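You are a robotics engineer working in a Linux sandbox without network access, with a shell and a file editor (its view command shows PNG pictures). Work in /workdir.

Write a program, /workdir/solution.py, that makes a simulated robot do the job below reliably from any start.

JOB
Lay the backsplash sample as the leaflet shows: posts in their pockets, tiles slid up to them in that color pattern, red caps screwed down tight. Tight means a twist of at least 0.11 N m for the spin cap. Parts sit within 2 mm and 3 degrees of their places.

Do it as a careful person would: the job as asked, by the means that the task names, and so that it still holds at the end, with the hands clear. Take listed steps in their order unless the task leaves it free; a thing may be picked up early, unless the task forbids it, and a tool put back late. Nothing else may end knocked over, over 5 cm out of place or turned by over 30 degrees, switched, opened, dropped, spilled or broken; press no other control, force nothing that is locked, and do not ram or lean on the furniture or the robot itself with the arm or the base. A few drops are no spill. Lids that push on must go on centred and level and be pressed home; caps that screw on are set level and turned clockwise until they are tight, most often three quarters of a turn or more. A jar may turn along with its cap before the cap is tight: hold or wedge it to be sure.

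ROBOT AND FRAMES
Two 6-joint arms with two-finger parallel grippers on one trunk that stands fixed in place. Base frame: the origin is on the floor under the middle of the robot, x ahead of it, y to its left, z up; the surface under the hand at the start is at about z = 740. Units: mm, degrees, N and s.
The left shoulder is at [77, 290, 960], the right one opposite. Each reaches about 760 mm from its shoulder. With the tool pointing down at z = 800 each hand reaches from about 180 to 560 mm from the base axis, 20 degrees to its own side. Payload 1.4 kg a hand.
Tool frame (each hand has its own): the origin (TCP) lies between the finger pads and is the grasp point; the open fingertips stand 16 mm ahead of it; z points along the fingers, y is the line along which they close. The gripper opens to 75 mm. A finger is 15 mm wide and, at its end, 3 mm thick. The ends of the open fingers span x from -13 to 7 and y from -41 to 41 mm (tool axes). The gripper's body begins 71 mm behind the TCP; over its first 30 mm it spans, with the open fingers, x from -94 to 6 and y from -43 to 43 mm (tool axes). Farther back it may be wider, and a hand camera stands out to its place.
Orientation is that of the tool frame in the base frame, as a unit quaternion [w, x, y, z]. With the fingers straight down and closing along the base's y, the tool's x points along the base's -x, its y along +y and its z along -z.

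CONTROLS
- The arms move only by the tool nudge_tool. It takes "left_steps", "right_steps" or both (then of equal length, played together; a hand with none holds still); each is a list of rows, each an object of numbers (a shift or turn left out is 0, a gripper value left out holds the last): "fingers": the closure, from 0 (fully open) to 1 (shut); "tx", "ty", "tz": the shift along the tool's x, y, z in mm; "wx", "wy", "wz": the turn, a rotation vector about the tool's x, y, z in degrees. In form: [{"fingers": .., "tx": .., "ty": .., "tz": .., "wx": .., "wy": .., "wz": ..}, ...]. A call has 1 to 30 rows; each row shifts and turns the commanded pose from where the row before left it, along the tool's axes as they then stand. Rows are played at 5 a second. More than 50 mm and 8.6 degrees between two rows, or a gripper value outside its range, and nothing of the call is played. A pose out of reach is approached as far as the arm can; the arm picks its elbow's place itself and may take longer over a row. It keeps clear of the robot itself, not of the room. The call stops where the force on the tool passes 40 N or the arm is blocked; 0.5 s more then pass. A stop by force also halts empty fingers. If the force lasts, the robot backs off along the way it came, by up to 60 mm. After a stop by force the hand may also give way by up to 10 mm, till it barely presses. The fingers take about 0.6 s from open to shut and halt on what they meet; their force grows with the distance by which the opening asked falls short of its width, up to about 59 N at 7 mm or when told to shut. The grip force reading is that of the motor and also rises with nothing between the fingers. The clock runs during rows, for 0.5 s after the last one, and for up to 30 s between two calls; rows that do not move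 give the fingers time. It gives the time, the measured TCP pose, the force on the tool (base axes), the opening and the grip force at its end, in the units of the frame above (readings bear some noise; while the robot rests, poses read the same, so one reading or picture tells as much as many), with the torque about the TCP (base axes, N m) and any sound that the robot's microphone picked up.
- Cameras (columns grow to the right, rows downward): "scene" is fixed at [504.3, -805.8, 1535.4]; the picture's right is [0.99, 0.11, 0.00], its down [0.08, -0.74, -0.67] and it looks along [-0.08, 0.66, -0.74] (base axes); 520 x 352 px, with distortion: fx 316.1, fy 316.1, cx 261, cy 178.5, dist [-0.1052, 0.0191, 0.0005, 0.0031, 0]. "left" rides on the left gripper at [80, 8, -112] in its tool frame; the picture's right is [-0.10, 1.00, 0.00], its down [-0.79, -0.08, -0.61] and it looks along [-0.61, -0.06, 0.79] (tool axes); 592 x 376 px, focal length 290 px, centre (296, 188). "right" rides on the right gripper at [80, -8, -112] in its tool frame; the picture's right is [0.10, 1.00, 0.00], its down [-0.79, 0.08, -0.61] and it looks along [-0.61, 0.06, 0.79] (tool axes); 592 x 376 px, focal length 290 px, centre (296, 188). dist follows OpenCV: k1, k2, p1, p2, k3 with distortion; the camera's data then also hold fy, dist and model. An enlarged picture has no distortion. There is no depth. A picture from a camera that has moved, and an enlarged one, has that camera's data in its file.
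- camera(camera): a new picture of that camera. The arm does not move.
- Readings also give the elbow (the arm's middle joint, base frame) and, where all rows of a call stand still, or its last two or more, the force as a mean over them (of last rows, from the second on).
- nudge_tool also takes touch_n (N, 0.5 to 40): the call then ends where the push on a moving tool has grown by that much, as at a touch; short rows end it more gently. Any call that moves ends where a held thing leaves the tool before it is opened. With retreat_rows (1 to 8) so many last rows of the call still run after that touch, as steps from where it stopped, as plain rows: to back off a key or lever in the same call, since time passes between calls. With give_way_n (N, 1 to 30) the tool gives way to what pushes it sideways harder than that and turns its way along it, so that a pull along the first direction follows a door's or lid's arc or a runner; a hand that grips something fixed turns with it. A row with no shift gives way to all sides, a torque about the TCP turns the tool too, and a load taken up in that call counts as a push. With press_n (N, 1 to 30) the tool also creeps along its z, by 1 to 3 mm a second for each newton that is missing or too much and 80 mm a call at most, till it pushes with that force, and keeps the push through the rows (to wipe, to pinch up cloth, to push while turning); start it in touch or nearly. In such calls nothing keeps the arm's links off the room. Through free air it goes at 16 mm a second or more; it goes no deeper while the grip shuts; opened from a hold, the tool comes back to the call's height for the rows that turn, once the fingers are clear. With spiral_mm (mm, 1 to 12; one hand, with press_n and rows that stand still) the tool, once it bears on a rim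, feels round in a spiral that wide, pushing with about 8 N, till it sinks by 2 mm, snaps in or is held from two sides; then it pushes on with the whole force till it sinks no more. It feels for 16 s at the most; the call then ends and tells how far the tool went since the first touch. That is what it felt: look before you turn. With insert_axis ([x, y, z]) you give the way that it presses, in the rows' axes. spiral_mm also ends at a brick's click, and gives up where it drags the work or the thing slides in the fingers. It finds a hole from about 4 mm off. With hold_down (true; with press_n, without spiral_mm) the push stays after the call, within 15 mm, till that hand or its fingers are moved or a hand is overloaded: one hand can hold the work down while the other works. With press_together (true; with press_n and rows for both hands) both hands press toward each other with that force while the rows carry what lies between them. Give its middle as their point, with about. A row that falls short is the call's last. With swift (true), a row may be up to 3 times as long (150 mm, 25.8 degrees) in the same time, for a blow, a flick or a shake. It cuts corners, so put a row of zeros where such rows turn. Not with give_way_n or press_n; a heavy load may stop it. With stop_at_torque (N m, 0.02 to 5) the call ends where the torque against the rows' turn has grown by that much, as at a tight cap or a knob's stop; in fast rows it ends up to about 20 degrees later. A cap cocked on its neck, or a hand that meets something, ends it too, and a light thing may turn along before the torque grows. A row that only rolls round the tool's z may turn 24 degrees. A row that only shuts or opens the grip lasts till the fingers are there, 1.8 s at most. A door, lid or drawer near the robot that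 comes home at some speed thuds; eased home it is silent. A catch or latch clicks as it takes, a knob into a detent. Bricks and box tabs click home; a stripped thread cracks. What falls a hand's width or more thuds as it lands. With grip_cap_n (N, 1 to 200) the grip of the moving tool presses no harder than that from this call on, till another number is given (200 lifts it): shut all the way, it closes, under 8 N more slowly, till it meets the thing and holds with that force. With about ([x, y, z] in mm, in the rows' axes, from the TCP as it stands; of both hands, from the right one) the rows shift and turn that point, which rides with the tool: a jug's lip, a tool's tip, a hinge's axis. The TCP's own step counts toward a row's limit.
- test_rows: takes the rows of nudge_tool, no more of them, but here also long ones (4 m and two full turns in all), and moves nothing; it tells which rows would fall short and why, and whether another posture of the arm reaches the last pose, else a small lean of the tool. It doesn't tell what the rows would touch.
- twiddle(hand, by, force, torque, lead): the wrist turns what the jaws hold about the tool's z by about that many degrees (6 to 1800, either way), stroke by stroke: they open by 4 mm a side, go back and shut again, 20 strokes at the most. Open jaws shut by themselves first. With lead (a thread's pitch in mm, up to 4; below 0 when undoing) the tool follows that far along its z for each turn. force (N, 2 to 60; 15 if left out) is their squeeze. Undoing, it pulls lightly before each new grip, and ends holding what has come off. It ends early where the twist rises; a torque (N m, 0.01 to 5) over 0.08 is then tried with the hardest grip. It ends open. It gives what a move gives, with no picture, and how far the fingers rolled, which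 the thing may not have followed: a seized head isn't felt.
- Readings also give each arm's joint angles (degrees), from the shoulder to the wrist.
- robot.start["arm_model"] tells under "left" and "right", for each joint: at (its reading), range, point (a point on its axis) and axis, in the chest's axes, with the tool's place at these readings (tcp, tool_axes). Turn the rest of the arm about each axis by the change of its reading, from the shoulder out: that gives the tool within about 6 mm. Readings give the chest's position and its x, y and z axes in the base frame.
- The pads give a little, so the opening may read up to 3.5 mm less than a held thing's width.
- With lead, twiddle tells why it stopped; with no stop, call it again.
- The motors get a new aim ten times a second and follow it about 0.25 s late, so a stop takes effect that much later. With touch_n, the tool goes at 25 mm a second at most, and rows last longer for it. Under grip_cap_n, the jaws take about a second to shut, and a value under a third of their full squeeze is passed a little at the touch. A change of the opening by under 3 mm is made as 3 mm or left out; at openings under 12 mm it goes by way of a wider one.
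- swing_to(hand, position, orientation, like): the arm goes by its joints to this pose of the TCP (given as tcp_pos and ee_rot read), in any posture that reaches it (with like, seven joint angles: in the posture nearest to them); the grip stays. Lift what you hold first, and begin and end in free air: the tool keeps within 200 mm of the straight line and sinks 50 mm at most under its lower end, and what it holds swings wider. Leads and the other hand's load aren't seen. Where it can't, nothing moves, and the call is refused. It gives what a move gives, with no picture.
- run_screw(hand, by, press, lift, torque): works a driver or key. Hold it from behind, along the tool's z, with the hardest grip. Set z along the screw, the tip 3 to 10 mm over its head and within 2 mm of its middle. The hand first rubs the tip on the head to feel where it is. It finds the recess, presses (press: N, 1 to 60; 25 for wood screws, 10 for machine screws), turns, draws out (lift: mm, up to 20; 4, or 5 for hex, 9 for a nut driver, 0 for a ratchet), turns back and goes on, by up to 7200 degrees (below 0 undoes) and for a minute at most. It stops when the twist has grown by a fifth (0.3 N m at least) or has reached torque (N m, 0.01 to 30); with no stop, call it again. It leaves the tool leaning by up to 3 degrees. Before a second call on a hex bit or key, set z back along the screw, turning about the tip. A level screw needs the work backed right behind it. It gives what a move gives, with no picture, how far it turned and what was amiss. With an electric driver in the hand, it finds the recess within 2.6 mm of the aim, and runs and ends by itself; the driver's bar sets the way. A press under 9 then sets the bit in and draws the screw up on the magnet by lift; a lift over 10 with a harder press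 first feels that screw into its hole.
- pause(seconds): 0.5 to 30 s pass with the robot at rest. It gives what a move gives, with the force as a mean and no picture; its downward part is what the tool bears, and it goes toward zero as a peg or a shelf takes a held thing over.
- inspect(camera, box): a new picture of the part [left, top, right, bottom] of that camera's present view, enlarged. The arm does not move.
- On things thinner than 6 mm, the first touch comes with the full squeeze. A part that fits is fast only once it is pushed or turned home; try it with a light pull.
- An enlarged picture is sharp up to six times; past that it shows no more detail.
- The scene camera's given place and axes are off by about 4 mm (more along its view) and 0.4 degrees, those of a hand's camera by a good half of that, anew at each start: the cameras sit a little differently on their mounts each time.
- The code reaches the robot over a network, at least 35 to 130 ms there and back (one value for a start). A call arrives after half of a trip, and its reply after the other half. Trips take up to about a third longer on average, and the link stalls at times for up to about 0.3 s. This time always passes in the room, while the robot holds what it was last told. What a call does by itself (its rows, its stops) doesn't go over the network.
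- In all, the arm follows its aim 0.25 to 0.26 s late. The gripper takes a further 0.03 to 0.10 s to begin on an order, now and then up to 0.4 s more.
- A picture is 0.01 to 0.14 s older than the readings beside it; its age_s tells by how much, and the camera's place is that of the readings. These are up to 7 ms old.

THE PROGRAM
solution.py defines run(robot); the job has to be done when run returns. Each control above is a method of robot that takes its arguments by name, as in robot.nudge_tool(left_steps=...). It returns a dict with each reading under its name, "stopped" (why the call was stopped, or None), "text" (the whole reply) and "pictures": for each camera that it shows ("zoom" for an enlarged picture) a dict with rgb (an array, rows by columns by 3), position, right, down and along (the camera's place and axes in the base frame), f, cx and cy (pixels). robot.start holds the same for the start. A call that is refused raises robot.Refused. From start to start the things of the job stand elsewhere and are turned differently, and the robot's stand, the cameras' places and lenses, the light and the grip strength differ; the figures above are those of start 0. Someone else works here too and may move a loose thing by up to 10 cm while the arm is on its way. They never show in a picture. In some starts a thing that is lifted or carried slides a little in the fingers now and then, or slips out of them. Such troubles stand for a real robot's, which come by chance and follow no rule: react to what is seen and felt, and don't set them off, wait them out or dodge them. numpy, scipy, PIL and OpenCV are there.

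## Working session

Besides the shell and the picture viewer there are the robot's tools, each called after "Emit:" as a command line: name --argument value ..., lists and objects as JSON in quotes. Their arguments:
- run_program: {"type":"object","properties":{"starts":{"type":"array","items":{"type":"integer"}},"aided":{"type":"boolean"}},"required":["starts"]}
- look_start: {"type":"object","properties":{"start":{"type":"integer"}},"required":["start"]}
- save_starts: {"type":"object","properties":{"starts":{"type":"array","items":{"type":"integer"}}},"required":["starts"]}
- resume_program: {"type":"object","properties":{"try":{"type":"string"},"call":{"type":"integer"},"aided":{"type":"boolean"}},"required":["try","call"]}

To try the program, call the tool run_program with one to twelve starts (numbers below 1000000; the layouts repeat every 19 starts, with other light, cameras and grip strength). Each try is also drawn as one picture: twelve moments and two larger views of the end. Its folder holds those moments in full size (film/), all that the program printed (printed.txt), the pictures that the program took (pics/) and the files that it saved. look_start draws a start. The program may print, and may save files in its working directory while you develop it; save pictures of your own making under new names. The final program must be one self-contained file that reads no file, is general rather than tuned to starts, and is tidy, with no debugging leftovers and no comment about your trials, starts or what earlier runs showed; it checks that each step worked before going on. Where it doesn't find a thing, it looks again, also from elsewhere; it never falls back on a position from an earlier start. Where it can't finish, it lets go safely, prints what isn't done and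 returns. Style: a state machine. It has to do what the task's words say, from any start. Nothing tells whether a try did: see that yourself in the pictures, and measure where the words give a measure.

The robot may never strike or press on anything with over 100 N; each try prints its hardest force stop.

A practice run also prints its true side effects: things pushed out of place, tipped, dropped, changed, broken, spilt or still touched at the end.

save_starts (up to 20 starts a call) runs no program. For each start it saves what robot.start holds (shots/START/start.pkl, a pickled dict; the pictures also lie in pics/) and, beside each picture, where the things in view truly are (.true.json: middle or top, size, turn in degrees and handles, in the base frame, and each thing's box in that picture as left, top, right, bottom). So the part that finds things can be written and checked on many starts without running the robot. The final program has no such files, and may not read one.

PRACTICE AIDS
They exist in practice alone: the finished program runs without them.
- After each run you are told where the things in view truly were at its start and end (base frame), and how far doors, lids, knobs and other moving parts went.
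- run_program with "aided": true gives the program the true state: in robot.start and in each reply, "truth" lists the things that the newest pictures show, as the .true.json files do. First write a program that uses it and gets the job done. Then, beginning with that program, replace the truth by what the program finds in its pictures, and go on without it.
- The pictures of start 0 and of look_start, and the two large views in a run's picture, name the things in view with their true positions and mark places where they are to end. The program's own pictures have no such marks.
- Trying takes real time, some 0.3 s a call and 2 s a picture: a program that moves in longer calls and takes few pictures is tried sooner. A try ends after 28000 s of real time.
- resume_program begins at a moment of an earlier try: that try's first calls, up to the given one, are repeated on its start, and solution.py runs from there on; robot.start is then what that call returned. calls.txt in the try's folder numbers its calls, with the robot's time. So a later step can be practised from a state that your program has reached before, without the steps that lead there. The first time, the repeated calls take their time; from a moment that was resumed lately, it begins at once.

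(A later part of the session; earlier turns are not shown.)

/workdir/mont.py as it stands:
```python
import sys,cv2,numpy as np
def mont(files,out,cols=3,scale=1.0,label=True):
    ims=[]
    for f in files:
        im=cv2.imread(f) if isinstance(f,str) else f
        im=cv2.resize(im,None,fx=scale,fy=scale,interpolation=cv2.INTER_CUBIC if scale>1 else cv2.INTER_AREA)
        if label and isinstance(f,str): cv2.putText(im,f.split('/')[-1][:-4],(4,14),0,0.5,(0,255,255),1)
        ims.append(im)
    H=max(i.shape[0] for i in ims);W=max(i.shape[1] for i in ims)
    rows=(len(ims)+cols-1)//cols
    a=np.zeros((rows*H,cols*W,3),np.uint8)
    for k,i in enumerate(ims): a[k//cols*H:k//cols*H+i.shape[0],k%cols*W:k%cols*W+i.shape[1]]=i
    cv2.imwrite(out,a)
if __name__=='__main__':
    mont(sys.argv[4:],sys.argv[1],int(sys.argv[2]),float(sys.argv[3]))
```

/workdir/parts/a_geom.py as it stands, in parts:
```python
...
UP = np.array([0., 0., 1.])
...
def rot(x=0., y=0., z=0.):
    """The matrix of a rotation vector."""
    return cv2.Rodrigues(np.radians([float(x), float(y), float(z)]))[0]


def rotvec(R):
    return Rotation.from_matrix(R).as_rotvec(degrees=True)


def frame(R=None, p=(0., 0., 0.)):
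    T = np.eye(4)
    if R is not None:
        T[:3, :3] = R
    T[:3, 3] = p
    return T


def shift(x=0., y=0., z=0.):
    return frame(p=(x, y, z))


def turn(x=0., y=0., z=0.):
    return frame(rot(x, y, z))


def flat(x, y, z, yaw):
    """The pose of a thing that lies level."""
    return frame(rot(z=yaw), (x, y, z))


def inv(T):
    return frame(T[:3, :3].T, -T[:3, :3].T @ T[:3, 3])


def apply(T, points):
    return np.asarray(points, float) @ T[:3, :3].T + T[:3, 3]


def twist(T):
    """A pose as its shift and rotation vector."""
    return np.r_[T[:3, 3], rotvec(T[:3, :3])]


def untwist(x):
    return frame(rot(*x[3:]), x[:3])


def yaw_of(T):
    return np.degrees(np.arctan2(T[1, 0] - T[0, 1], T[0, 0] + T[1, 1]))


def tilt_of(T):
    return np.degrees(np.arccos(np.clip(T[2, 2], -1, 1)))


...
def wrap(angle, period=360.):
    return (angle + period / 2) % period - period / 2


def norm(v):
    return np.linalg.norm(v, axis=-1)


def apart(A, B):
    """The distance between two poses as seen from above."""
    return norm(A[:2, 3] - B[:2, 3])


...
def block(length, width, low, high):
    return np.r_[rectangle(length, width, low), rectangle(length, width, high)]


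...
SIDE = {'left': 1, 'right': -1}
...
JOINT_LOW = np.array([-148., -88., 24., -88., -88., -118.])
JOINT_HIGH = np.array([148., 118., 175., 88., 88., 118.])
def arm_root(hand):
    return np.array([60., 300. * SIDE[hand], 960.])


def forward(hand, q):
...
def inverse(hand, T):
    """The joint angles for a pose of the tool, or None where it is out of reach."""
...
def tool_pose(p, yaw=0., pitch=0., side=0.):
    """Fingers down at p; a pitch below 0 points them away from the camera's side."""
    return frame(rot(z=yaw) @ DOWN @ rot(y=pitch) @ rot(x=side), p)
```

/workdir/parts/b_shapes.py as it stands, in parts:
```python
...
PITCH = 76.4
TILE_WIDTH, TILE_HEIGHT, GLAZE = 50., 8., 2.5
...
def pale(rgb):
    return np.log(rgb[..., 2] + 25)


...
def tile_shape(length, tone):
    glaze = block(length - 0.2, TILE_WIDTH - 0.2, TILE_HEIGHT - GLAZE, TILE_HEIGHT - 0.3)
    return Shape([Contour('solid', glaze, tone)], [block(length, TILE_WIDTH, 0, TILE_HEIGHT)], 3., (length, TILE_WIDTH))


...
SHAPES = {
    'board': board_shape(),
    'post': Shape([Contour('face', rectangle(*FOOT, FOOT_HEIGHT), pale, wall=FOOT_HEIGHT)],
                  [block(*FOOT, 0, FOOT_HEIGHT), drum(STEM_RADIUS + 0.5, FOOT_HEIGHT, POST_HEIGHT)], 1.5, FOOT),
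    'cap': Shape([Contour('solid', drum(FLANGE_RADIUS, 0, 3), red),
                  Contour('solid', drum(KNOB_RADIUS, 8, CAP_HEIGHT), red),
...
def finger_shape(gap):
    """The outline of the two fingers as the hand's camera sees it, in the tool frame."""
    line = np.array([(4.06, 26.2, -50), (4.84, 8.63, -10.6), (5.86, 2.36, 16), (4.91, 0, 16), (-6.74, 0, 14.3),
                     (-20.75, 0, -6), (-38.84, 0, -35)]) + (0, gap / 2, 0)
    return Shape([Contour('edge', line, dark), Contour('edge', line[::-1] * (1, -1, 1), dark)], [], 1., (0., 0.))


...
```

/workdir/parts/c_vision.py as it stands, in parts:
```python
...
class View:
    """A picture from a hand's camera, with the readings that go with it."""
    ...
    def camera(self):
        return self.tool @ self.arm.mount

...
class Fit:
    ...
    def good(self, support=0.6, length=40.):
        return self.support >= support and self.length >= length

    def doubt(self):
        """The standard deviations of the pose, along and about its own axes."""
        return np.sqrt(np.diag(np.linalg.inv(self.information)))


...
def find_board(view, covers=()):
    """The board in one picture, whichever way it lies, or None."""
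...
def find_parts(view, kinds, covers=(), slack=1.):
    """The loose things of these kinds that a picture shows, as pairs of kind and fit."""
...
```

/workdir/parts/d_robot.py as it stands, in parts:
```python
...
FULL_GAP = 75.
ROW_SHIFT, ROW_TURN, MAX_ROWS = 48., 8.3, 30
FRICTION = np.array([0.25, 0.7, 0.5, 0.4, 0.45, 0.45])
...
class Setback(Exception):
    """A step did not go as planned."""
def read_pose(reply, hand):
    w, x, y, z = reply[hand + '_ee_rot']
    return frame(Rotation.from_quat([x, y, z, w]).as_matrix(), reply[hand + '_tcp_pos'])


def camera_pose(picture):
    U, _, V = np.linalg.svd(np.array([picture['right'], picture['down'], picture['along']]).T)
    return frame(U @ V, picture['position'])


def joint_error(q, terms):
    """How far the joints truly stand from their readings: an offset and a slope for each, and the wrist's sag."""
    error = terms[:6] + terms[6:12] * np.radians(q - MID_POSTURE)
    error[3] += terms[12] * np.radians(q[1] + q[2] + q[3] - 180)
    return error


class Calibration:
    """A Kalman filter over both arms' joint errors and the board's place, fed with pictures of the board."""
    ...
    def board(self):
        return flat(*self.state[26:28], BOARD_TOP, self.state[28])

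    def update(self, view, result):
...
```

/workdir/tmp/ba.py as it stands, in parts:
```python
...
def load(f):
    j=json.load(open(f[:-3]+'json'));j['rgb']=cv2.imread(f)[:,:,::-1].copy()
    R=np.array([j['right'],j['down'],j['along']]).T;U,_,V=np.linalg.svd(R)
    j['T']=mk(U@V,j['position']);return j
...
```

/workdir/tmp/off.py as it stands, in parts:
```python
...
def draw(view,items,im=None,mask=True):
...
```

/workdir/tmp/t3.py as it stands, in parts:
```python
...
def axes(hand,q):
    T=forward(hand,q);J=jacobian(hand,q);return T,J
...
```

View /workdir/tmp/m.png

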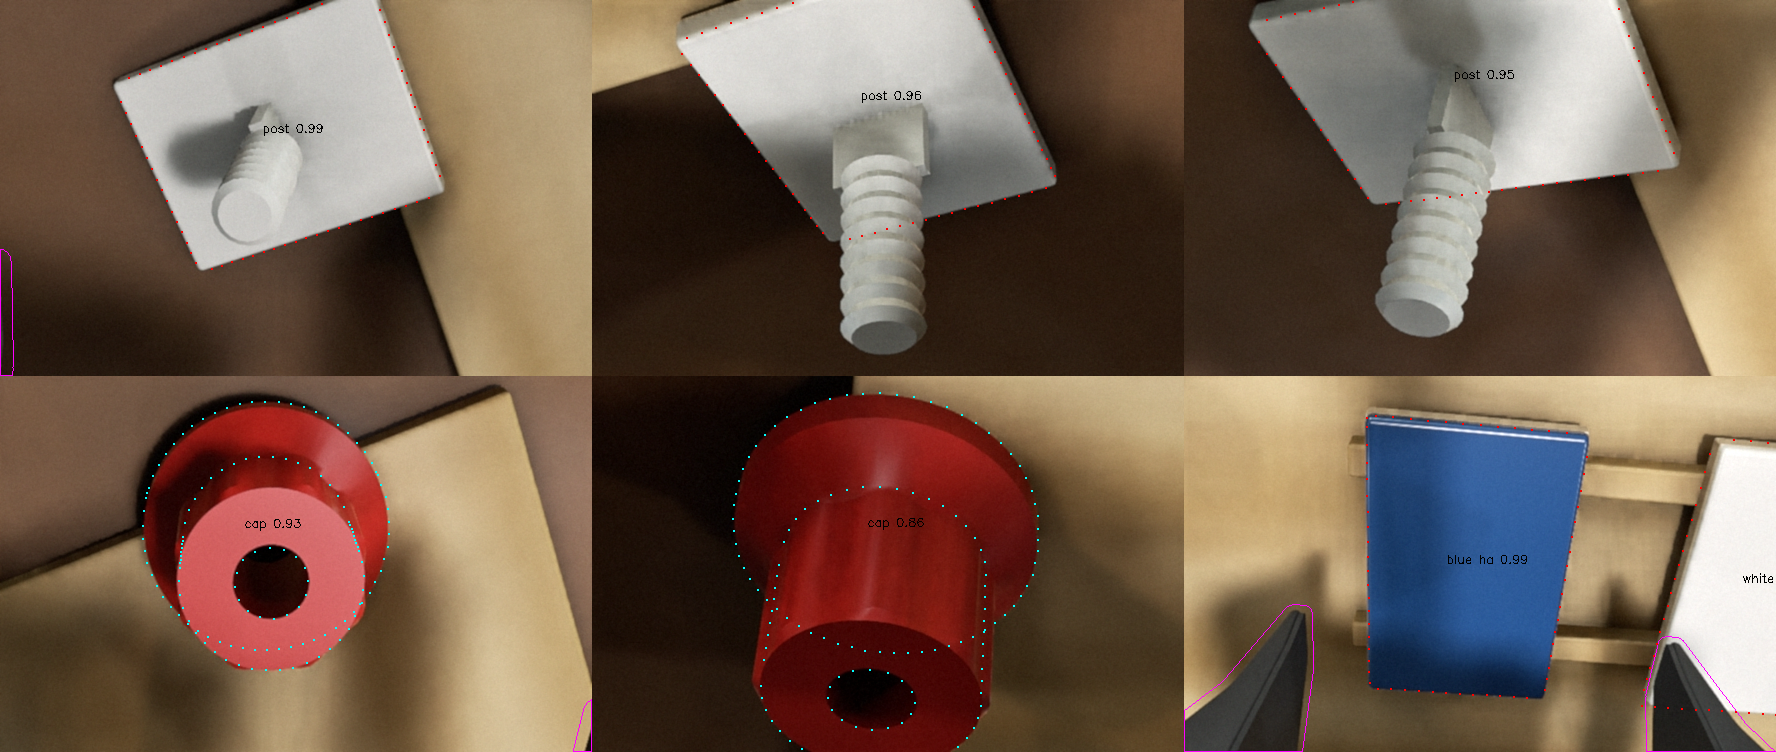

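```bash
cd /workdir && python3 - <<'E'
s=open('parts/b_shapes.py').read()
s=s.replace("""    return np.log(rgb[..., 2] + 25)
""","""    return rgb[..., 2] / (rgb[..., 2].mean(-1, keepdims=True) + 25)
""")
s=s.replace("block(length - 0.2, TILE_WIDTH - 0.2,","block(length - 0.5, TILE_WIDTH - 0.5,")
open('parts/b_shapes.py','w').write(s)
E
cat >> parts/d_robot.py <<'E'

def rows_between(A, B):
    """The rows of nudge_tool that lead straight from one commanded pose to another."""
    way, spin = B[:3, 3] - A[:3, 3], rotvec(A[:3, :3].T @ B[:3, :3])
    count = int(max(1, np.ceil(norm(way) / ROW_SHIFT), np.ceil(norm(spin) / ROW_TURN)))
    poses = [frame(A[:3, :3] @ rot(*spin * s), A[:3, 3] + way * s) for s in np.linspace(0, 1, count + 1)]
    return [dict(zip(('tx', 'ty', 'tz', 'wx', 'wy', 'wz'), map(float, twist(inv(P) @ Q))))
            for P, Q in zip(poses, poses[1:])]


class Arm:
    """One arm. Poses given to it and taken from it are true ones, as far as the calibration knows."""

    def __init__(self, robot, hand, calibration):
        self.robot, self.hand, self.calibration = robot, hand, calibration
        self.read(robot.start)
        self.aim = read_pose(robot.start, hand)
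        self.mount = inv(self.aim) @ camera_pose(robot.start['pictures'][hand])
        self.lag = {1: FRICTION.copy(), -1: -FRICTION}

    def read(self, reply):
        self.reply = reply
        q = inverse(self.hand, read_pose(reply, self.hand))
        if q is None:
            j, s = reply[self.hand + '_joint angles'], SIDE[self.hand]
            q = np.array([-s * j[0], j[1], j[3], j[4], s * (j[5] - 90), s * j[6]])
        self.q, self.gap = q, reply[self.hand + '_finger_gap']

    def error(self, q):
        return joint_error(q, self.calibration.state[Calibration.TERMS[self.hand]])

    def true_pose(self, q):
        return forward(self.hand, q + self.error(q))

    @property
    def pose(self):
        return self.true_pose(self.q)

    def joints_for(self, T, margin=0.):
        """The joint readings at which the tool is truly at T, or None where they pass the joints' ranges."""
        q = inverse(self.hand, T)
        if q is None:
            return None
        q = q - self.error(q - self.error(q))
        return q if np.all(q > JOINT_LOW + margin) and np.all(q < JOINT_HIGH - margin) else None

    def needed(self, T):
        q = self.joints_for(T)
        if q is None:
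            raise Setback(f'a pose is out of the {self.hand} arm\'s reach')
        return q

    def raised(self, T, z):
        """T brought up to this height, and drawn toward the shoulder if the reach asks for it."""
        inward = arm_root(self.hand) - T[:3, 3]
        inward[2] = 0
        for pull in range(0, 120, 4):
            higher = shift(*(UP * max(z - T[2, 3], 0) + inward * pull / norm(inward))) @ T
            if self.joints_for(higher) is not None:
                return higher
        raise Setback(f'the {self.hand} arm finds no way up')

    # -- moving

    def send(self, rows, **options):
        for first in range(0, len(rows), MAX_ROWS):
            self.read(self.robot.nudge_tool(**{self.hand + '_steps': rows[first:first + MAX_ROWS]}, **options))
            if self.reply['stopped']:
                self.aim = None
                return False
        return True

    def play(self, path, gap=None, rest=1, **options):
        """Commands these joint angles in turn, with the fingers at this gap."""
        rows = []
        for q in path:
            goal = forward(self.hand, q)
            rows += rows_between(self.aim, goal)
            self.aim = goal
        rows += [{'tx': 0.}] * rest
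        if gap is not None:
            rows[0] = dict(rows[0], fingers=float(np.clip(1 - gap / FULL_GAP, 0, 1)))
        if not self.send(rows, **options):
            self.aim = read_pose(self.reply, self.hand)
            raise Setback(f'the {self.hand} arm was stopped: {self.reply["stopped"]}')

    def lead(self, way):
        """How far ahead the command has to lie for the joints to go this way against their friction."""
        moves = abs(way) > np.array([0.04, 0.04, 0.04, 0.1, 0.1, 0.1])
        return np.where(moves, np.where(way > 0, self.lag[1], self.lag[-1]), (self.lag[1] + self.lag[-1]) / 2)

    def glide(self, poses, step=15., gap=None, learn=True, **options):
        """Goes through these poses on straight lines, so many mm a row."""
        path, here, q = [], self.pose, self.q
        for goal in poses:
            change = twist(inv(here) @ goal)
            count = int(max(1, np.ceil(norm(change[:3]) / step), np.ceil(norm(change[3:]) / min(step / 3, 7))))
            for s in np.arange(1, count + 1) / count:
                before, q = q, self.needed(here @ untwist(s * change))
                path.append(q + self.lead(q - before))
            here = goal
        start = self.q
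        self.play(path, gap, **options)
        if learn:
            for sign in (1, -1):
                moved = (sign * (self.q - start) > 0.3) & (sign * (q - before) > 0.1)
                felt = np.clip(sign * (path[-1] - self.q), 0, 2.5 * FRICTION) * sign
                self.lag[sign] += 0.5 * moved * (felt - self.lag[sign])

    def miss(self, T, point=(0., 0., 10.)):
        """How far the fingertips are from where T puts them, and the turn that is left, in base axes."""
        here = self.pose
        return np.r_[apply(T, point) - apply(here, point), rotvec(T[:3, :3] @ here[:3, :3].T)]

    def reach(self, T, tolerance=1., tries=4, step=15., gap=None):
        for _ in range(tries):
            self.glide([T], step, gap)
            miss, gap = self.miss(T), None
            if norm(miss[:3]) < tolerance and norm(miss[3:]) < 0.5 * tolerance:
                break

    def travel(self, T, height, gap=None, speed=1.):
        """Goes up to this height, across by the joints, and down to T."""
        ends = [self.needed(self.raised(pose, height)) for pose in (self.pose, T)]
        way = twist(inv(self.true_pose(ends[0])) @ self.true_pose(ends[1]))
        rows = max(norm(way[:3]) / 40, abs(ends[1] - ends[0]).max() / 7) / speed
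        count = int(np.ceil(rows)) + 1
        ease = lambda s: s - 0.5 * np.sin(2 * np.pi * s) / (2 * np.pi) * min(1, 4 / count)
        poses = [self.raised(self.true_pose(ends[0] + ease(k / count) * (ends[1] - ends[0])), height)
                 for k in range(count + 1)]
        path, q = [], self.q
        up, down = poses[0][2, 3] - self.pose[2, 3], poses[-1][2, 3] - T[2, 3]
        rise = [self.raised(self.pose, z) for z in np.arange(self.pose[2, 3] + 15, poses[0][2, 3], 25)]
        sink = [self.raised(T, z) for z in np.arange(T[2, 3], poses[-1][2, 3] - 1, 25)[::-1]]
        for pose in rise + poses[:1] * int(up > 1) + poses + sink + [T] * int(down <= 1):
            before, q = q, self.needed(pose)
            path.append(q + self.lead(q - before))
        self.play(path, gap)

    def fingers(self, gap, force=200., rest=1):
        self.play([], gap, rest, grip_cap_n=float(force))

    # -- seeing

    def look(self):
        return View(self.robot.camera(camera=self.hand)['pictures'][self.hand], self)

    def zoom(self, points, margin=5.):
        """An enlarged picture that holds these points."""
        picture = self.robot.start['pictures'][self.hand]
        size = np.array(picture['rgb'].shape[1::-1], float)
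        seen = apply(inv(self.pose @ self.mount), points)
        pixels = np.clip((picture['cx'], picture['cy']) + picture['f'] * seen[:, :2] / np.maximum(seen[:, 2:], 30), 0, size)
        extent = np.ptp(pixels, axis=0) + 2 * margin * picture['f'] / max(seen[:, 2].mean(), 30)
        half = size / 2 * np.clip((extent / size).max(), 0.18, 0.95)
        middle = np.clip((pixels.min(0) + pixels.max(0)) / 2, half, size - half)
        box = [int(round(v)) for v in (*(middle - half), *(middle + half))]
        return View(self.robot.inspect(camera=self.hand, box=box)['pictures']['zoom'], self)

    def find_mount(self, view):
        """Finds how the camera sits on the hand, from the outline of the open fingers."""
        result = fit(finger_shape(view.gap), [view], view.tool, (2.5, 2.5, 2.5, 0.25, 0.25, 0.25), (7, 4, 2, 1),
                     masks=[np.zeros(view.rgb.shape[:2], np.uint8)])
        if result.good(0.75, 150):
            self.mount = inv(result.pose) @ view.camera
        return result.good(0.75, 150)

E
cat > parts/z_dev.py <<'E'

# ---- development harness
import pickle, os, sys, time, traceback
np.set_printoptions(precision=1, suppress=True, linewidth=200)
class Spy:
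    def __init__(s, robot):
        s.robot = robot; s.start = robot.start; s.Refused = robot.Refused; s.log = []; s.t = robot.start.get('t', 0); s.n = 0
    def __getattr__(s, name):
        if name.startswith('__'): raise AttributeError(name)
        def f(**k):
            r = getattr(s.robot, name)(**k); s.n += 1; s.t = r.get('t', s.t)
            s.log.append(dict(n=s.n, name=name, args=k, r={a: b for a, b in r.items() if a != 'pictures'}))
            return r
        return f
FITS = []
_fit = fit
def fit(shape, views, guess, spread, reaches=(6, 3, 1.5, 1), covers=(), masks=None):
    r = _fit(shape, views, guess, spread, reaches, covers, masks)
    kind = [k for k, v in SHAPES.items() if v is shape]
    FITS.append(dict(kind=kind[0] if kind else None, shape=None if kind else shape, guess=guess, spread=spread, reaches=reaches, covers=list(covers), res=r.__dict__,
                     views=[dict(n=v.n, hand=v.arm.hand, q=v.q, gap=v.gap, tool=v.tool, mount=v.arm.mount.copy(), f=v.f) for v in views]))
    if FITS[-1]['shape'] is not None: FITS[-1]['shape'] = None
    return r
_view_init = View.__init__
def _vi(self, picture, arm):
    _view_init(self, picture, arm); self.n = SPY.n
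    cv2.imwrite('v%03d.png' % self.n if self.n else 'v000%s.png' % arm.hand, np.asarray(picture['rgb'])[:, :, ::-1])
    VIEWS[self.n] = dict(f=self.f, centre=self.centre, hand=arm.hand, q=self.q, gap=self.gap, tool=self.tool, mount=arm.mount.copy())
View.__init__ = _vi
VIEWS = {}; MOVES = []
_glide = Arm.glide
def _gl(self, poses, *a, **k):
    q0 = self.q; _glide(self, poses, *a, **k)
    MOVES.append(dict(n=SPY.n, hand=self.hand, q0=q0, q=self.q, goal=self.joints_for(poses[-1]), cmd=inverse(self.hand, self.aim), miss=self.miss(poses[-1]), learn=k.get('learn', True)))
Arm.glide = _gl
def say(*a): print('[%d %.0fs]' % (SPY.n, SPY.t), *['%.2f' % x if isinstance(x, float) else x for x in a])
def plain(x):
    import dataclasses
    return x
def dump():
    pickle.dump(dict(log=SPY.log, fits=FITS, views=VIEWS, moves=MOVES), open('log.pkl', 'wb'))
_run = run
def run(robot):
    global SPY
    SPY = Spy(robot)
    try: _run(SPY)
    except Exception: traceback.print_exc(file=sys.stdout)
    finally: dump()
E
cat > src/x1.py <<'E'

def corners(kind, pose): return apply(pose, np.concatenate(SHAPES[kind].solids))
def solids(kind, pose): return [apply(pose, s) for s in SHAPES[kind].solids]
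def rel(A, B): return twist(inv(A) @ B)
def observe(arm, kind, near):
    v = arm.look()
    c = min(find_parts(v, [kind], slack=1.5), key=lambda c: apart(c[1].pose, near))[1]
    z = arm.zoom(corners(kind, c.pose))
    f = fit(SHAPES[kind], [z], c.pose, (6, 6, 6, 6, 6, 6) if kind in ('post', 'cap') else (6, 6, 6, 1, 1, 6), (2.5, 1.5, 1))
    say('seen', kind, f.pose[:3, 3], yaw_of(f.pose), tilt_of(f.pose), f.support)
    if kind == 'cap': return f.pose @ turn(z=yaw_of(near) - yaw_of(f.pose))
    return f.pose if abs(wrap(yaw_of(f.pose) - yaw_of(near))) < 90 else f.pose @ turn(z=180)
def in_hand(arm, kind, G, spread=(3, 0.3, 3, 0.5, 5, 5)):
    z = arm.zoom(corners(kind, arm.pose @ inv(G)))
    f = fit(SHAPES[kind], [z], arm.pose @ inv(G), (3, 3, 3, 3, 3, 3), (4, 2.5, 1.5, 1))
    say('in hand', kind, rel(arm.pose @ inv(G), f.pose), f.support, f.length, f.doubt())
    return inv(f.pose) @ arm.pose
def pick(arm, kind, pose, G, gap, force):
    arm.travel(shift(z=40) @ pose @ G, 845, gap)
    pose = observe(arm, kind, pose)
    arm.reach(shift(z=25) @ pose @ G, 1.5, 2)
    pose = observe(arm, kind, pose)
    arm.reach(pose @ G, 1., 4); say('at grasp', arm.miss(pose @ G))
    arm.fingers(0, force, 6); say('gap', arm.gap, arm.reply[arm.hand + '_finger_force'], arm.miss(pose @ G))
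    G = inv(pose) @ arm.pose
    arm.glide([shift(z=45) @ arm.pose]); say('gap', arm.gap)
    return in_hand(arm, kind, G)
def board_here(arm, cal, covers, guess=None):
    v = arm.look()
    f = fit(SHAPES['board'], [v], cal.board, (6, 6, 6, 2, 2, 2), (8, 4, 2, 1), covers)
    say('board', rel(cal.board, f.pose), f.support, f.length, f.doubt())
    if f.good(.7, 250): cal.update(v, f)
    B = fit(SHAPES['board'], [v], cal.board, (3, 3, 3, .5, .5, .5), (3, 1.5, 1), covers).pose
    return B
def run(robot):
    cal = Calibration(); arms = {h: Arm(robot, h, cal) for h in SIDE}; R = arms['right']; L = arms['left']
    for h, a in arms.items(): say(a.find_mount(View(robot.start['pictures'][h], a)), a.mount[:3, 3])
    L.travel(tool_pose((250, 420, 960), 20), 950, 0)
    seen = []
    for p in ((290, -480), (290, -330), (290, -190), (400, -150)):
        R.travel(tool_pose((*p, 960), 0, 5), 950, 0); v = R.look(); seen.append(v)
        f = find_board(v)
        if f: cal.update(v, f)
    found = [c for v in seen for c in find_parts(v, [k for k in SHAPES if k != 'board'], slack=1.5) if c[1].support > .85 and c[1].pose[1, 3] < cal.board[1, 3] - 150]
    best = {k: max([c[1] for c in found if c[0] == k], key=lambda f: f.support).pose for k in {c[0] for c in found}}
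    say({k: p[:3, 3] for k, p in best.items()})
    # post
    sx = 1 if apply(cal.board, (PITCH, 0, 0))[1] < cal.board[1, 3] else -1
    opts = []
    for spin in range(0, 360, 10):
        G = tool_pose((0, 0, 25), spin) @ shift(3, 0, -6)
        for flip in (0, 180):
            qa, qb = R.joints_for(best['post'] @ G), R.joints_for(cal.board @ flat(sx * PITCH, 0, 0, flip) @ G)
            if qa is not None and qb is not None: opts.append((abs(qa[5]) + abs(qb[5]) * 1.1, spin, flip))
    _, spin, flip = min(opts)
    G = pick(R, 'post', best['post'], tool_pose((0, 0, 25), spin) @ shift(3, 0, -6), 35, 20)
    def target(dx, dy, dz, t=5): return shift(sx * PITCH + dx, dy, dz) @ shift(17, 22, 0) @ turn(-t, t, 0) @ shift(-17, -22, 0) @ turn(z=flip)
    R.travel(cal.board @ target(-2, -2, 14) @ G, 845)
    G = in_hand(R, 'post', G)
    B = board_here(R, cal, solids('post', R.pose @ inv(G)))
    R.reach(B @ target(-2, -2, 4) @ G, 1., 4); say('hover', rel(B @ target(-2, -2, 4), R.pose @ inv(G)))
    B = board_here(R, cal, solids('post', R.pose @ inv(G))); say('hover', rel(B @ target(-2, -2, 4), R.pose @ inv(G)))
    for t in (target(-2, -2, -6), target(2, 2, -7), target(6, 6, -7), target(5, 5, -7, 1)):
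        R.glide([B @ t @ G], 4, learn=False); say('ins', rel(B @ target(0, 0, 0, 0), R.pose @ inv(G)), R.reply['right_wrist_force'])
    G = in_hand(R, 'post', G); say('ins', rel(B @ target(0, 0, 0, 0), R.pose @ inv(G)))
    R.play([R.q]); R.fingers(30); R.glide([shift(z=40) @ R.pose])
    B = board_here(R, cal, solids('post', B @ target(0, 0, -3.5, 0)))
    P = B @ target(0, 0, -3.5, 0); z = R.zoom(corners('post', P))
    f = fit(SHAPES['post'], [z], P, (3, 3, 3, 5, 5, 5), (3, 1.5, 1)); say('post', rel(P, f.pose), f.support)
    say(robot.test_rows(right_steps=[{'tx': 0.}])['text'][:600]); say(R.aim[:3, 3])
    T = R.aim; q = Rotation.from_matrix(T[:3, :3]).as_quat()
    r = robot.swing_to(hand='right', position=[float(x) for x in T[:3, 3] + (0, 0, 20)], orientation=[float(x) for x in (q[3], *q[:3])]); say(r['t'], r['right_tcp_pos'], r['text'][:200])
    pickle.dump(dict(cal=(cal.state, cal.covariance), best=best, mount=R.mount, lag=R.lag, aim=shift(z=20) @ T, sx=sx), open('state.pkl', 'wb')); say(R.lag)
E
cat > build.sh <<'E'
#!/bin/bash
cd /workdir; cat parts/a_geom.py parts/b_shapes.py parts/c_vision.py parts/d_robot.py "$@" parts/z_dev.py > solution.py; python3 -m py_compile solution.py
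E
chmod +x build.sh; ./build.sh src/x1.py
```

```text
(no output)
```

Emit:
run_program --starts '[0,1,6,12]'

```text
start 0: the program ran to its end; ended at 49 s after 39 calls; force stops 0; side effects: none; picture: runs/010_start0/film.png
truly, at the start (base frame, mm): tile backer board middle [382.0, -107.0, 749.0], turned -65.0 degrees; green long tile middle [537.0, -436.0, 758.0], turned -94.0 degrees; white long tile middle [542.0, 253.0, 758.0], turned -80.0 degrees; green long tile middle [463.0, 240.0, 758.0], turned -80.0 degrees; white half tile middle [457.0, -431.0, 758.0], turned -94.0 degrees; blue half tile middle [377.0, -426.0, 758.0], turned -94.0 degrees; leveling post middle [307.0, 166.0, 764.0], turned 167.0 degrees; leveling post middle [393.0, -529.0, 761.0], turned 178.0 degrees; spin cap middle [365.0, 300.0, 760.0], turned 40.0 degrees; spin cap middle [281.0, -377.0, 760.0], turned 157.0 degrees; right tile board middle [422.0, -429.0, 747.0], turned -94.0 degrees; left tile board middle [429.0, 234.0, 747.0], turned -80.0 degrees
truly, at the end (base frame, mm): tile backer board middle [382.0, -107.0, 749.0], turned -65.0 degrees; green long tile middle [537.0, -436.0, 758.0], turned -94.0 degrees; white long tile middle [542.0, 253.0, 758.0], turned -80.0 degrees; green long tile middle [463.0, 240.0, 758.0], turned -80.0 degrees; white half tile middle [457.0, -431.0, 758.0], turned -94.0 degrees; blue half tile middle [377.0, -426.0, 758.0], turned -94.0 degrees; leveling post middle [307.0, 166.0, 764.0], turned 167.0 degrees; leveling post middle [416.0, -177.0, 768.0], turned -65.0 degrees; spin cap middle [365.0, 300.0, 760.0], turned 40.0 degrees; spin cap middle [281.0, -377.0, 760.0], turned 157.0 degrees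; right tile board middle [422.0, -429.0, 747.0], turned -94.0 degrees; left tile board middle [429.0, 234.0, 747.0], turned -80.0 degrees; tile leaflet middle [802.0, -103.0, 873.0], turned -73.0 degrees; cold handle middle [494.0, 700.0, 787.0], turned -90.0 degrees
[0 0s] True [  74.8    8.8 -108.3]
[0 0s] True [  81.8   -8.7 -112. ]
[9 14s] {'post': array([ 389.8, -518. ,  747.1]), 'green long tile': array([ 528.8, -424. ,  756.6]), 'cap': array([ 277.9, -371.8,  742. ]), 'blue half tile': array([ 380.2, -421.6,  741.5]), 'white half tile': array([ 456.1, -423.3,  750.9])}
[12 21s] seen post [ 394.  -516.7  742.7] 178.71 9.47 1.00
[15 22s] seen post [ 394.5 -515.9  742.8] 178.95 9.49 1.00
[16 24s] at grasp [ 0.6  0.3 -0.3  0.1  0.   0.2]
[17 27s] gap 11.00 24.20 [ 1.  -0.6  2.8 -0.2 -0.2  0. ]
[18 29s] gap 11.00
[19 29s] in hand post [ 1.2 -1.6  0.6  0.3 -0.8 -1.2] 1.00 97.50 [0.1 0.4 0.6 2.1 1.3 0.3]
[21 35s] in hand post [-0.1  1.2  0.4  0.5  0.2  0.1] 1.00 93.00 [0.1 0.5 0.6 2.2 1.4 0.4]
[22 35s] board [ 0.6  0.5 -0.1 -0.5  0.4 -0. ] 0.99 888.00 [0.1 0.1 0.1 0.1 0.1 0.1]
[26 39s] hover [-0.2 -0.6 -0.5 -0.1  0.   0. ]
[27 39s] board [ 0.1  0.5  0.8 -0.3  0.3  0. ] 0.98 824.00 [0.1 0.1 0.1 0.1 0.1 0.1]
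[27 39s] hover [-0.  -0.7 -1.2 -0.2  0.1 -0. ]
[28 40s] ins [-1.4 -1.2  0.4 -4.7  5.1 -0.2] [0.8, 0.7, 2.7]
[29 41s] ins [ 0.6 -0.8  0.7 -5.8  5.2 -0.2] [-0.7, -0.1, 2.2]
[30 43s] ins [ 2.5  0.8 -0.8 -6.1  5.3 -0.3] [-4.8, -0.7, 2.3]
[31 44s] ins [ 1.6  1.2 -3.  -1.9  1.7 -0.1] [2.7, 1.7, 2.1]
[32 44s] in hand post [-0.3  1.  -1.5  0.5 -1.1 -0.1] 1.00 93.00 [0.1 0.4 0.7 2.3 1.4 0.4]
[32 44s] ins [ 1.3  2.2 -4.5 -1.4  0.7 -0.2]
[36 48s] board [ 1.4  0.3  1.  -0.1  0.4 -0.3] 0.99 824.00 [0.1 0.1 0.1 0.1 0.1 0.1]
[37 48s] post [ 0.4  2.  -2.6 -0.5 -0.3  0. ] 1.00
[38 48s] every row is in reach
[38 48s] [ 418.6 -175.7  825.9]
[39 49s] 48.90 [415.9, -176.9, 838.0] t: 48.9
left_tcp_pos: [247.9, 419.3, 960.2]
left_ee_rot: [0.0, -0.177, 0.984, 0.001]
left_wrist_force: [-0.2, 0.1, 0.1]
left_moment: [-0.01, 0.05, -0.04]
left_finger_gap: 0.0
left_finger_force: 45.2
l
[39 49s] {1: array([0.3, 0.8, 0.4, 0.5, 0.5, 0.3]), -1: array([-0.2, -0.8, -0.6, -0.1, -0.5, -0.3])}

start 1: the program ran to its end; ended at 45 s after 38 calls; force stops 0; side effects: none; picture: runs/010_start1/film.png
truly, at the start (base frame, mm): tile backer board middle [384.0, -96.0, 749.0], turned -98.0 degrees; green long tile middle [533.0, -512.0, 758.0], turned -79.0 degrees; white long tile middle [510.0, 205.0, 758.0], turned -90.0 degrees; green long tile middle [430.0, 205.0, 758.0], turned -90.0 degrees; white half tile middle [455.0, -528.0, 758.0], turned -79.0 degrees; blue half tile middle [376.0, -544.0, 758.0], turned -79.0 degrees; leveling post middle [307.0, 226.0, 764.0], turned -152.0 degrees; leveling post middle [354.0, -456.0, 763.0], turned -149.0 degrees; spin cap middle [238.0, 227.0, 759.0], turned -111.0 degrees; spin cap middle [416.0, -453.0, 760.0], turned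 -112.0 degrees; right tile board middle [421.0, -535.0, 747.0], turned -79.0 degrees; left tile board middle [395.0, 205.0, 747.0], turned -90.0 degrees; cold handle middle [494.0, 700.0, 787.0], turned -90.0 degrees; knurled bonnet nut middle [500.0, 783.0, 766.0], turned -90.0 degrees; bearing ring middle [590.0, 700.0, 760.0], turned -90.0 degrees
truly, at the end (base frame, mm): tile backer board middle [384.0, -96.0, 749.0], turned -98.0 degrees; green long tile middle [533.0, -512.0, 758.0], turned -79.0 degrees; white long tile middle [510.0, 205.0, 758.0], turned -90.0 degrees; green long tile middle [430.0, 205.0, 758.0], turned -90.0 degrees; white half tile middle [455.0, -528.0, 758.0], turned -79.0 degrees; blue half tile middle [376.0, -544.0, 758.0], turned -79.0 degrees; leveling post middle [307.0, 226.0, 764.0], turned -152.0 degrees; leveling post middle [374.0, -173.0, 768.0], turned -98.0 degrees; spin cap middle [238.0, 227.0, 759.0], turned -111.0 degrees; spin cap middle [416.0, -453.0, 760.0], turned -112.0 degrees; left tile board middle [395.0, 205.0, 747.0], turned -90.0 degrees; right tile board middle [421.0, -535.0, 747.0], turned -79.0 degrees; cold handle middle [494.0, 700.0, 787.0], turned -90.0 degrees; tile leaflet middle [804.0, -152.0, 873.0], turned -92.0 degrees
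[0 0s] True [  85.3    9.3 -112.6]
[0 0s] True [  78.4   -7.1 -111.2]
[9 14s] {'cap': array([ 412.5, -459.6,  742.9]), 'green long tile': array([ 524. , -518.8,  756.3]), 'post': array([ 350.2, -465.5,  746.5]), 'blue half tile': array([ 373. , -554.4,  745.5]), 'white half tile': array([ 449.9, -536.2,  751.4])}
[12 19s] seen post [ 349.  -466.9  746.7] -149.70 11.94 1.00
[15 21s] seen post [ 349.8 -465.2  746.6] -149.52 11.87 1.00
[16 22s] at grasp [ 0.8 -0.1  0.3  0.  -0.2 -0.2]
[17 26s] gap 9.30 18.10 [ 1.4 -0.5  0.9  0.1 -0.3 -0.2]
[18 27s] gap 9.30
[19 27s] in hand post [ 0.8 -1.1  1.5  1.2 -1.2 -0.7] 1.00 99.00 [0.3 0.4 0.7 1.  1.1 0.4]
[21 31s] in hand post [-0.8  1.1 -1.3 -0.3  0.3  0. ] 0.91 90.00 [0.4 0.4 0.8 1.  1.2 0.4]
[22 31s] board [ 0.4 -0.2  0.  -0.4  0.   0.2] 0.99 988.00 [0.1 0.1 0.1 0.1 0.  0. ]
[25 34s] hover [-0.1  0.6  0.4  0.1 -0.1  0. ]
[26 34s] board [ 0.5  0.6  0.4 -0.1 -0.   0. ] 0.99 940.00 [0.1 0.1 0.1 0.1 0.  0. ]
[26 34s] hover [-0.4  0.4 -0.1 -0.   0.   0.1]
[27 36s] ins [-1.5 -1.2 -0.2 -5.   5.  -0. ] [-0.1, 0.4, 2.3]
[28 37s] ins [ 0.6  0.7 -0.2 -5.   5.2  0.4] [-3.1, -0.2, 1.3]
[29 38s] ins [ 2.7  2.6 -0.1 -5.8  5.4  0.4] [-3.8, 0.5, 2.0]
[30 40s] ins [ 0.6  1.6 -2.4 -1.9  2.1 -0.2] [2.4, 1.3, 1.3]
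[31 40s] in hand post [-1.1  0.8 -2.   1.1  0.2  0.7] 1.00 97.50 [0.3 0.4 0.8 1.1 1.1 0.4]
[31 40s] ins [-0.6  2.3 -4.3 -0.8  2.3  0.5]
[35 44s] board [ 0.7  0.5  0.9 -0.3  0.2 -0.3] 0.99 908.00 [0.1 0.1 0.1 0.1 0.1 0. ]
[36 44s] post [-1.   1.8 -3.3  1.1 -1.5 -0.2] 1.00
[37 44s] every row is in reach
[37 44s] [ 373.  -173.3  828.1]
[38 45s] 44.80 [370.2, -174.0, 842.4] t: 44.8
left_tcp_pos: [249.3, 421.9, 960.5]
left_ee_rot: [0.002, -0.173, 0.985, 0.0]
left_wrist_force: [0.8, 0.2, 0.3]
left_moment: [0.03, -0.02, -0.01]
left_finger_gap: 0.0
left_finger_force: 41.5
le
[38 45s] {1: array([0.3, 0.8, 0.2, 0.4, 0.5, 0.5]), -1: array([-0.2, -0.6, -0.7, -0.4, -0.5, -0.4])}

start 6: the program ran to its end; ended at 21 s after 11 calls; force stops 0; side effects: none; picture: runs/010_start6/film.png
truly, at the start (base frame, mm): tile backer board middle [377.0, -16.0, 749.0], turned -106.0 degrees; green long tile middle [515.0, -352.0, 758.0], turned -94.0 degrees; white long tile middle [529.0, 348.0, 758.0], turned -85.0 degrees; green long tile middle [449.0, 340.0, 758.0], turned -85.0 degrees; white half tile middle [436.0, -346.0, 758.0], turned -94.0 degrees; blue half tile middle [356.0, -340.0, 758.0], turned -94.0 degrees; leveling post middle [351.0, 361.0, 764.0], turned 141.0 degrees; leveling post middle [443.0, -424.0, 764.0], turned 76.0 degrees; spin cap middle [376.0, 261.0, 760.0], turned 67.0 degrees; spin cap middle [456.0, -267.0, 760.0], turned 111.0 degrees; right tile board middle [401.0, -344.0, 747.0], turned -94.0 degrees; left tile board middle [414.0, 337.0, 747.0], turned -85.0 degrees
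truly, at the end (base frame, mm): tile backer board middle [377.0, -16.0, 749.0], turned -106.0 degrees; green long tile middle [515.0, -352.0, 758.0], turned -94.0 degrees; white long tile middle [529.0, 348.0, 758.0], turned -85.0 degrees; green long tile middle [449.0, 340.0, 758.0], turned -85.0 degrees; white half tile middle [436.0, -346.0, 758.0], turned -94.0 degrees; blue half tile middle [356.0, -340.0, 758.0], turned -94.0 degrees; leveling post middle [351.0, 361.0, 764.0], turned 141.0 degrees; leveling post middle [443.0, -424.0, 764.0], turned 76.0 degrees; spin cap middle [376.0, 261.0, 760.0], turned 67.0 degrees; spin cap middle [456.0, -267.0, 760.0], turned 111.0 degrees; right tile board middle [401.0, -344.0, 747.0], turned -94.0 degrees; left tile board middle [414.0, 337.0, 747.0], turned -85.0 degrees
[0 0s] True [  80.7    8.1 -109.8]
[0 0s] True [  81.5   -6.  -112.1]
[9 14s] {'blue half tile': array([ 344.3, -340.6,  751.2]), 'cap': array([ 442.5, -264. ,  744.7]), 'post': array([ 432.3, -423.2,  743.7]), 'white half tile': array([ 425.7, -345.6,  750.5]), 'green long tile': array([ 499.6, -347.9,  756.4])}
Traceback (most recent call last):
  File "solution.py", line 914, in run
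    try: _run(SPY)
         ~~~~^^^^^
  File "solution.py", line 851, in run
    G = pick(R, 'post', best['post'], tool_pose((0, 0, 25), spin) @ shift(3, 0, -6), 35, 20)
  File "solution.py", line 815, in pick
    pose = observe(arm, kind, pose)
  File "solution.py", line 802, in observe
    c = min(find_parts(v, [kind], slack=1.5), key=lambda c: apart(c[1].pose, near))[1]
        ~~~^^^^^^^^^^^^^^^^^^^^^^^^^^^^^^^^^^^^^^^^^^^^^^^^^^^^^^^^^^^^^^^^^^^^^^^^
ValueError: min() iterable argument is empty

start 12: the program ran to its end; ended at 47 s after 38 calls; force stops 0; side effects: none; picture: runs/010_start12/film.png
truly, at the start (base frame, mm): tile backer board middle [363.0, -48.0, 749.0], turned -99.0 degrees; green long tile middle [474.0, -441.0, 758.0], turned -76.0 degrees; white long tile middle [459.0, 294.0, 758.0], turned -85.0 degrees; green long tile middle [379.0, 287.0, 758.0], turned -85.0 degrees; white half tile middle [396.0, -460.0, 758.0], turned -76.0 degrees; blue half tile middle [318.0, -480.0, 758.0], turned -76.0 degrees; leveling post middle [270.0, 337.0, 764.0], turned -16.0 degrees; leveling post middle [327.0, -377.0, 762.0], turned 157.0 degrees; spin cap middle [237.0, 257.0, 760.0], turned -79.0 degrees; spin cap middle [239.0, -483.0, 760.0], turned 157.0 degrees; left tile board middle [344.0, 284.0, 747.0], turned -85.0 degrees; right tile board middle [362.0, -469.0, 747.0], turned -76.0 degrees; teal crew t-shirt middle [672.0, 363.0, 784.0], its own corners (two of the hem, then the upper outer ends) [[578.0, 355.0, 743.0], [682.0, 382.0, 742.0], [591.0, 234.0, 752.0], [603.0, 423.0, 741.0]], the middle of its top edge [782.0, 331.0, 744.0], 12% lying open
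truly, at the end (base frame, mm): tile backer board middle [363.0, -48.0, 749.0], turned -99.0 degrees; green long tile middle [474.0, -441.0, 758.0], turned -76.0 degrees; white long tile middle [459.0, 294.0, 758.0], turned -85.0 degrees; green long tile middle [379.0, 287.0, 758.0], turned -85.0 degrees; white half tile middle [396.0, -460.0, 758.0], turned -76.0 degrees; blue half tile middle [318.0, -480.0, 758.0], turned -76.0 degrees; leveling post middle [270.0, 337.0, 764.0], turned -16.0 degrees; leveling post middle [351.0, -124.0, 768.0], turned -99.0 degrees; spin cap middle [237.0, 257.0, 760.0], turned -79.0 degrees; spin cap middle [239.0, -483.0, 760.0], turned 157.0 degrees; left tile board middle [344.0, 284.0, 747.0], turned -85.0 degrees; right tile board middle [362.0, -469.0, 747.0], turned -76.0 degrees; tile leaflet middle [766.0, -69.0, 873.0], turned -84.0 degrees; cold handle middle [444.0, 750.0, 787.0], turned -90.0 degrees
[0 0s] True [  78.     6.4 -110.9]
[0 0s] True [  80.6   -7.6 -110.3]
[9 14s] {'post': array([ 321.6, -378.7,  745.6]), 'white half tile': array([ 392.7, -459.7,  751.2]), 'cap': array([ 233.2, -482.2,  740.9]), 'blue half tile': array([ 313.1, -478.9,  751. ]), 'green long tile': array([ 466.6, -439.3,  756.6])}
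[12 20s] seen post [ 323.4 -379.1  743.3] 157.01 8.64 1.00
[16 23s] seen post [ 323.5 -379.5  743.5] 157.08 8.67 1.00
[18 25s] at grasp [ 0.5 -0.6  0.2 -0.1 -0.2  0. ]
[19 28s] gap 9.00 17.70 [ 0.  -0.4  0.3 -0.2 -0.2  0. ]
[20 30s] gap 9.00
[21 30s] in hand post [ 0.5 -0.9 -0.1  1.3  1.  -0.7] 0.93 96.00 [0.4 0.3 0.8 1.1 1.2 0.4]
[23 36s] in hand post [-0.4  0.1 -0.5  1.4  0.9  0.3] 0.88 90.00 [0.4 0.4 0.9 1.3 1.3 0.5]
[24 36s] board [-0.9  1.6  0.2 -0.   0.3 -0.1] 1.00 972.00 [0.1 0.1 0.1 0.1 0.1 0. ]
[25 37s] hover [ 0.7  0.1 -0.2 -0.2 -0.  -0. ]
[26 37s] board [ 0.8 -1.1 -0.2 -0.4 -0.1 -0. ] 0.99 904.00 [0.1 0.1 0.1 0.1 0.  0. ]
[26 37s] hover [-0.2  1.4 -0.   0.1  0.1  0. ]
[27 38s] ins [-2.2 -0.2 -0.  -4.8  5.3 -0. ] [0.4, -0.5, 3.3]
[28 40s] ins [ 1.9  2.8  0.1 -4.9  5.2  0.1] [-2.1, -0.1, 1.0]
[29 41s] ins [ 2.1  3.  -1.  -5.5  5.9 -0.1] [-3.5, 0.4, 1.7]
[30 43s] ins [ 1.2  3.1 -3.8 -1.6  2.  -0.7] [3.2, 2.9, 1.4]
[31 43s] in hand post [-0.8  0.5 -1.2  0.2 -0.8  1. ] 1.00 102.00 [0.3 0.3 0.7 1.1 1.1 0.4]
[31 43s] ins [ 0.4  3.6 -5.  -1.4  1.1  0.3]
[35 46s] board [ 1.4  0.7  0.8 -0.2  0.1 -0.2] 0.99 796.00 [0.1 0.1 0.1 0.1 0.1 0. ]
[36 46s] post [-0.8  1.6 -3.   0.8 -2.  -0.3] 1.00
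[37 46s] every row is in reach
[37 46s] [ 354.9 -121.6  826.6]
[38 47s] 47.20 [351.8, -122.4, 839.7] t: 47.2
left_tcp_pos: [249.7, 419.5, 960.5]
left_ee_rot: [-0.001, -0.176, 0.984, 0.001]
left_wrist_force: [-0.6, -1.5, -0.4]
left_moment: [0.0, -0.01, 0.03]
left_finger_gap: 0.0
left_finger_force: 41.
[38 47s] {1: array([0.2, 0.7, 0.4, 0.5, 0.4, 0.4]), -1: array([-0.3, -0.5, -0.9, -0.4, -0.5, -0.5])}
```

```bash
cd /workdir/tmp && cat >> off.py <<'E'
class Frozen:
    def __init__(s,d): s.d=d;s.hand=d['hand'];s.mount=d['mount'];s.q=d['q'];s.gap=d['gap']
    def true_pose(s,q): return s.d['tool']
def getlog(run): return pickle.load(open(f'/workdir/runs/{run}/log.pkl','rb'))
def getview(run,n,L=None,d=None):
    L=L or getlog(run);v=L['views'][n]
    return View(dict(rgb=cv2.imread(f'/workdir/runs/{run}/v{n:03d}.png')[:,:,::-1].copy(),f=v['f'],cx=v['centre'][0],cy=v['centre'][1]),Frozen(d or v))
def overlay(run,n,L=None,last=2):
    L=L or getlog(run);F=[f for f in L['fits'] if f['kind'] and any(v['n']==n for v in f['views'])];im=None
    best={}
    for f in F: best[(f['kind'],tuple(np.round(f['res']['pose'][:2,3]/25)))]=f
    for f in best.values():
        v=getview(run,n,L,[v for v in f['views'] if v['n']==n][0]);im=draw(v,[(f['kind'],Fit(**f['res']))],im)
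    if im is None: im=draw(getview(run,n,L),[])
    cv2.putText(im,f'{run[4:]} {n}',(4,14),0,.5,(0,255,255),1);return im
E
cat > ov.py <<'E'
from off import *
out=[];run=None
for a in sys.argv[3:]:
    if 'start' in a: run=a;L=getlog(run)
    else:
        r=[int(x) for x in a.split('-')]
        out+=[overlay(run,n,L) for n in range(r[0],r[-1]+1) if n in L['views']]
mont(out,'/workdir/tmp/m.png',int(sys.argv[1]),float(sys.argv[2]))
E
python3 ov.py 3 1 010_start6 11 010_start0 12 19 21 32 37
```

```text
(no output)
```

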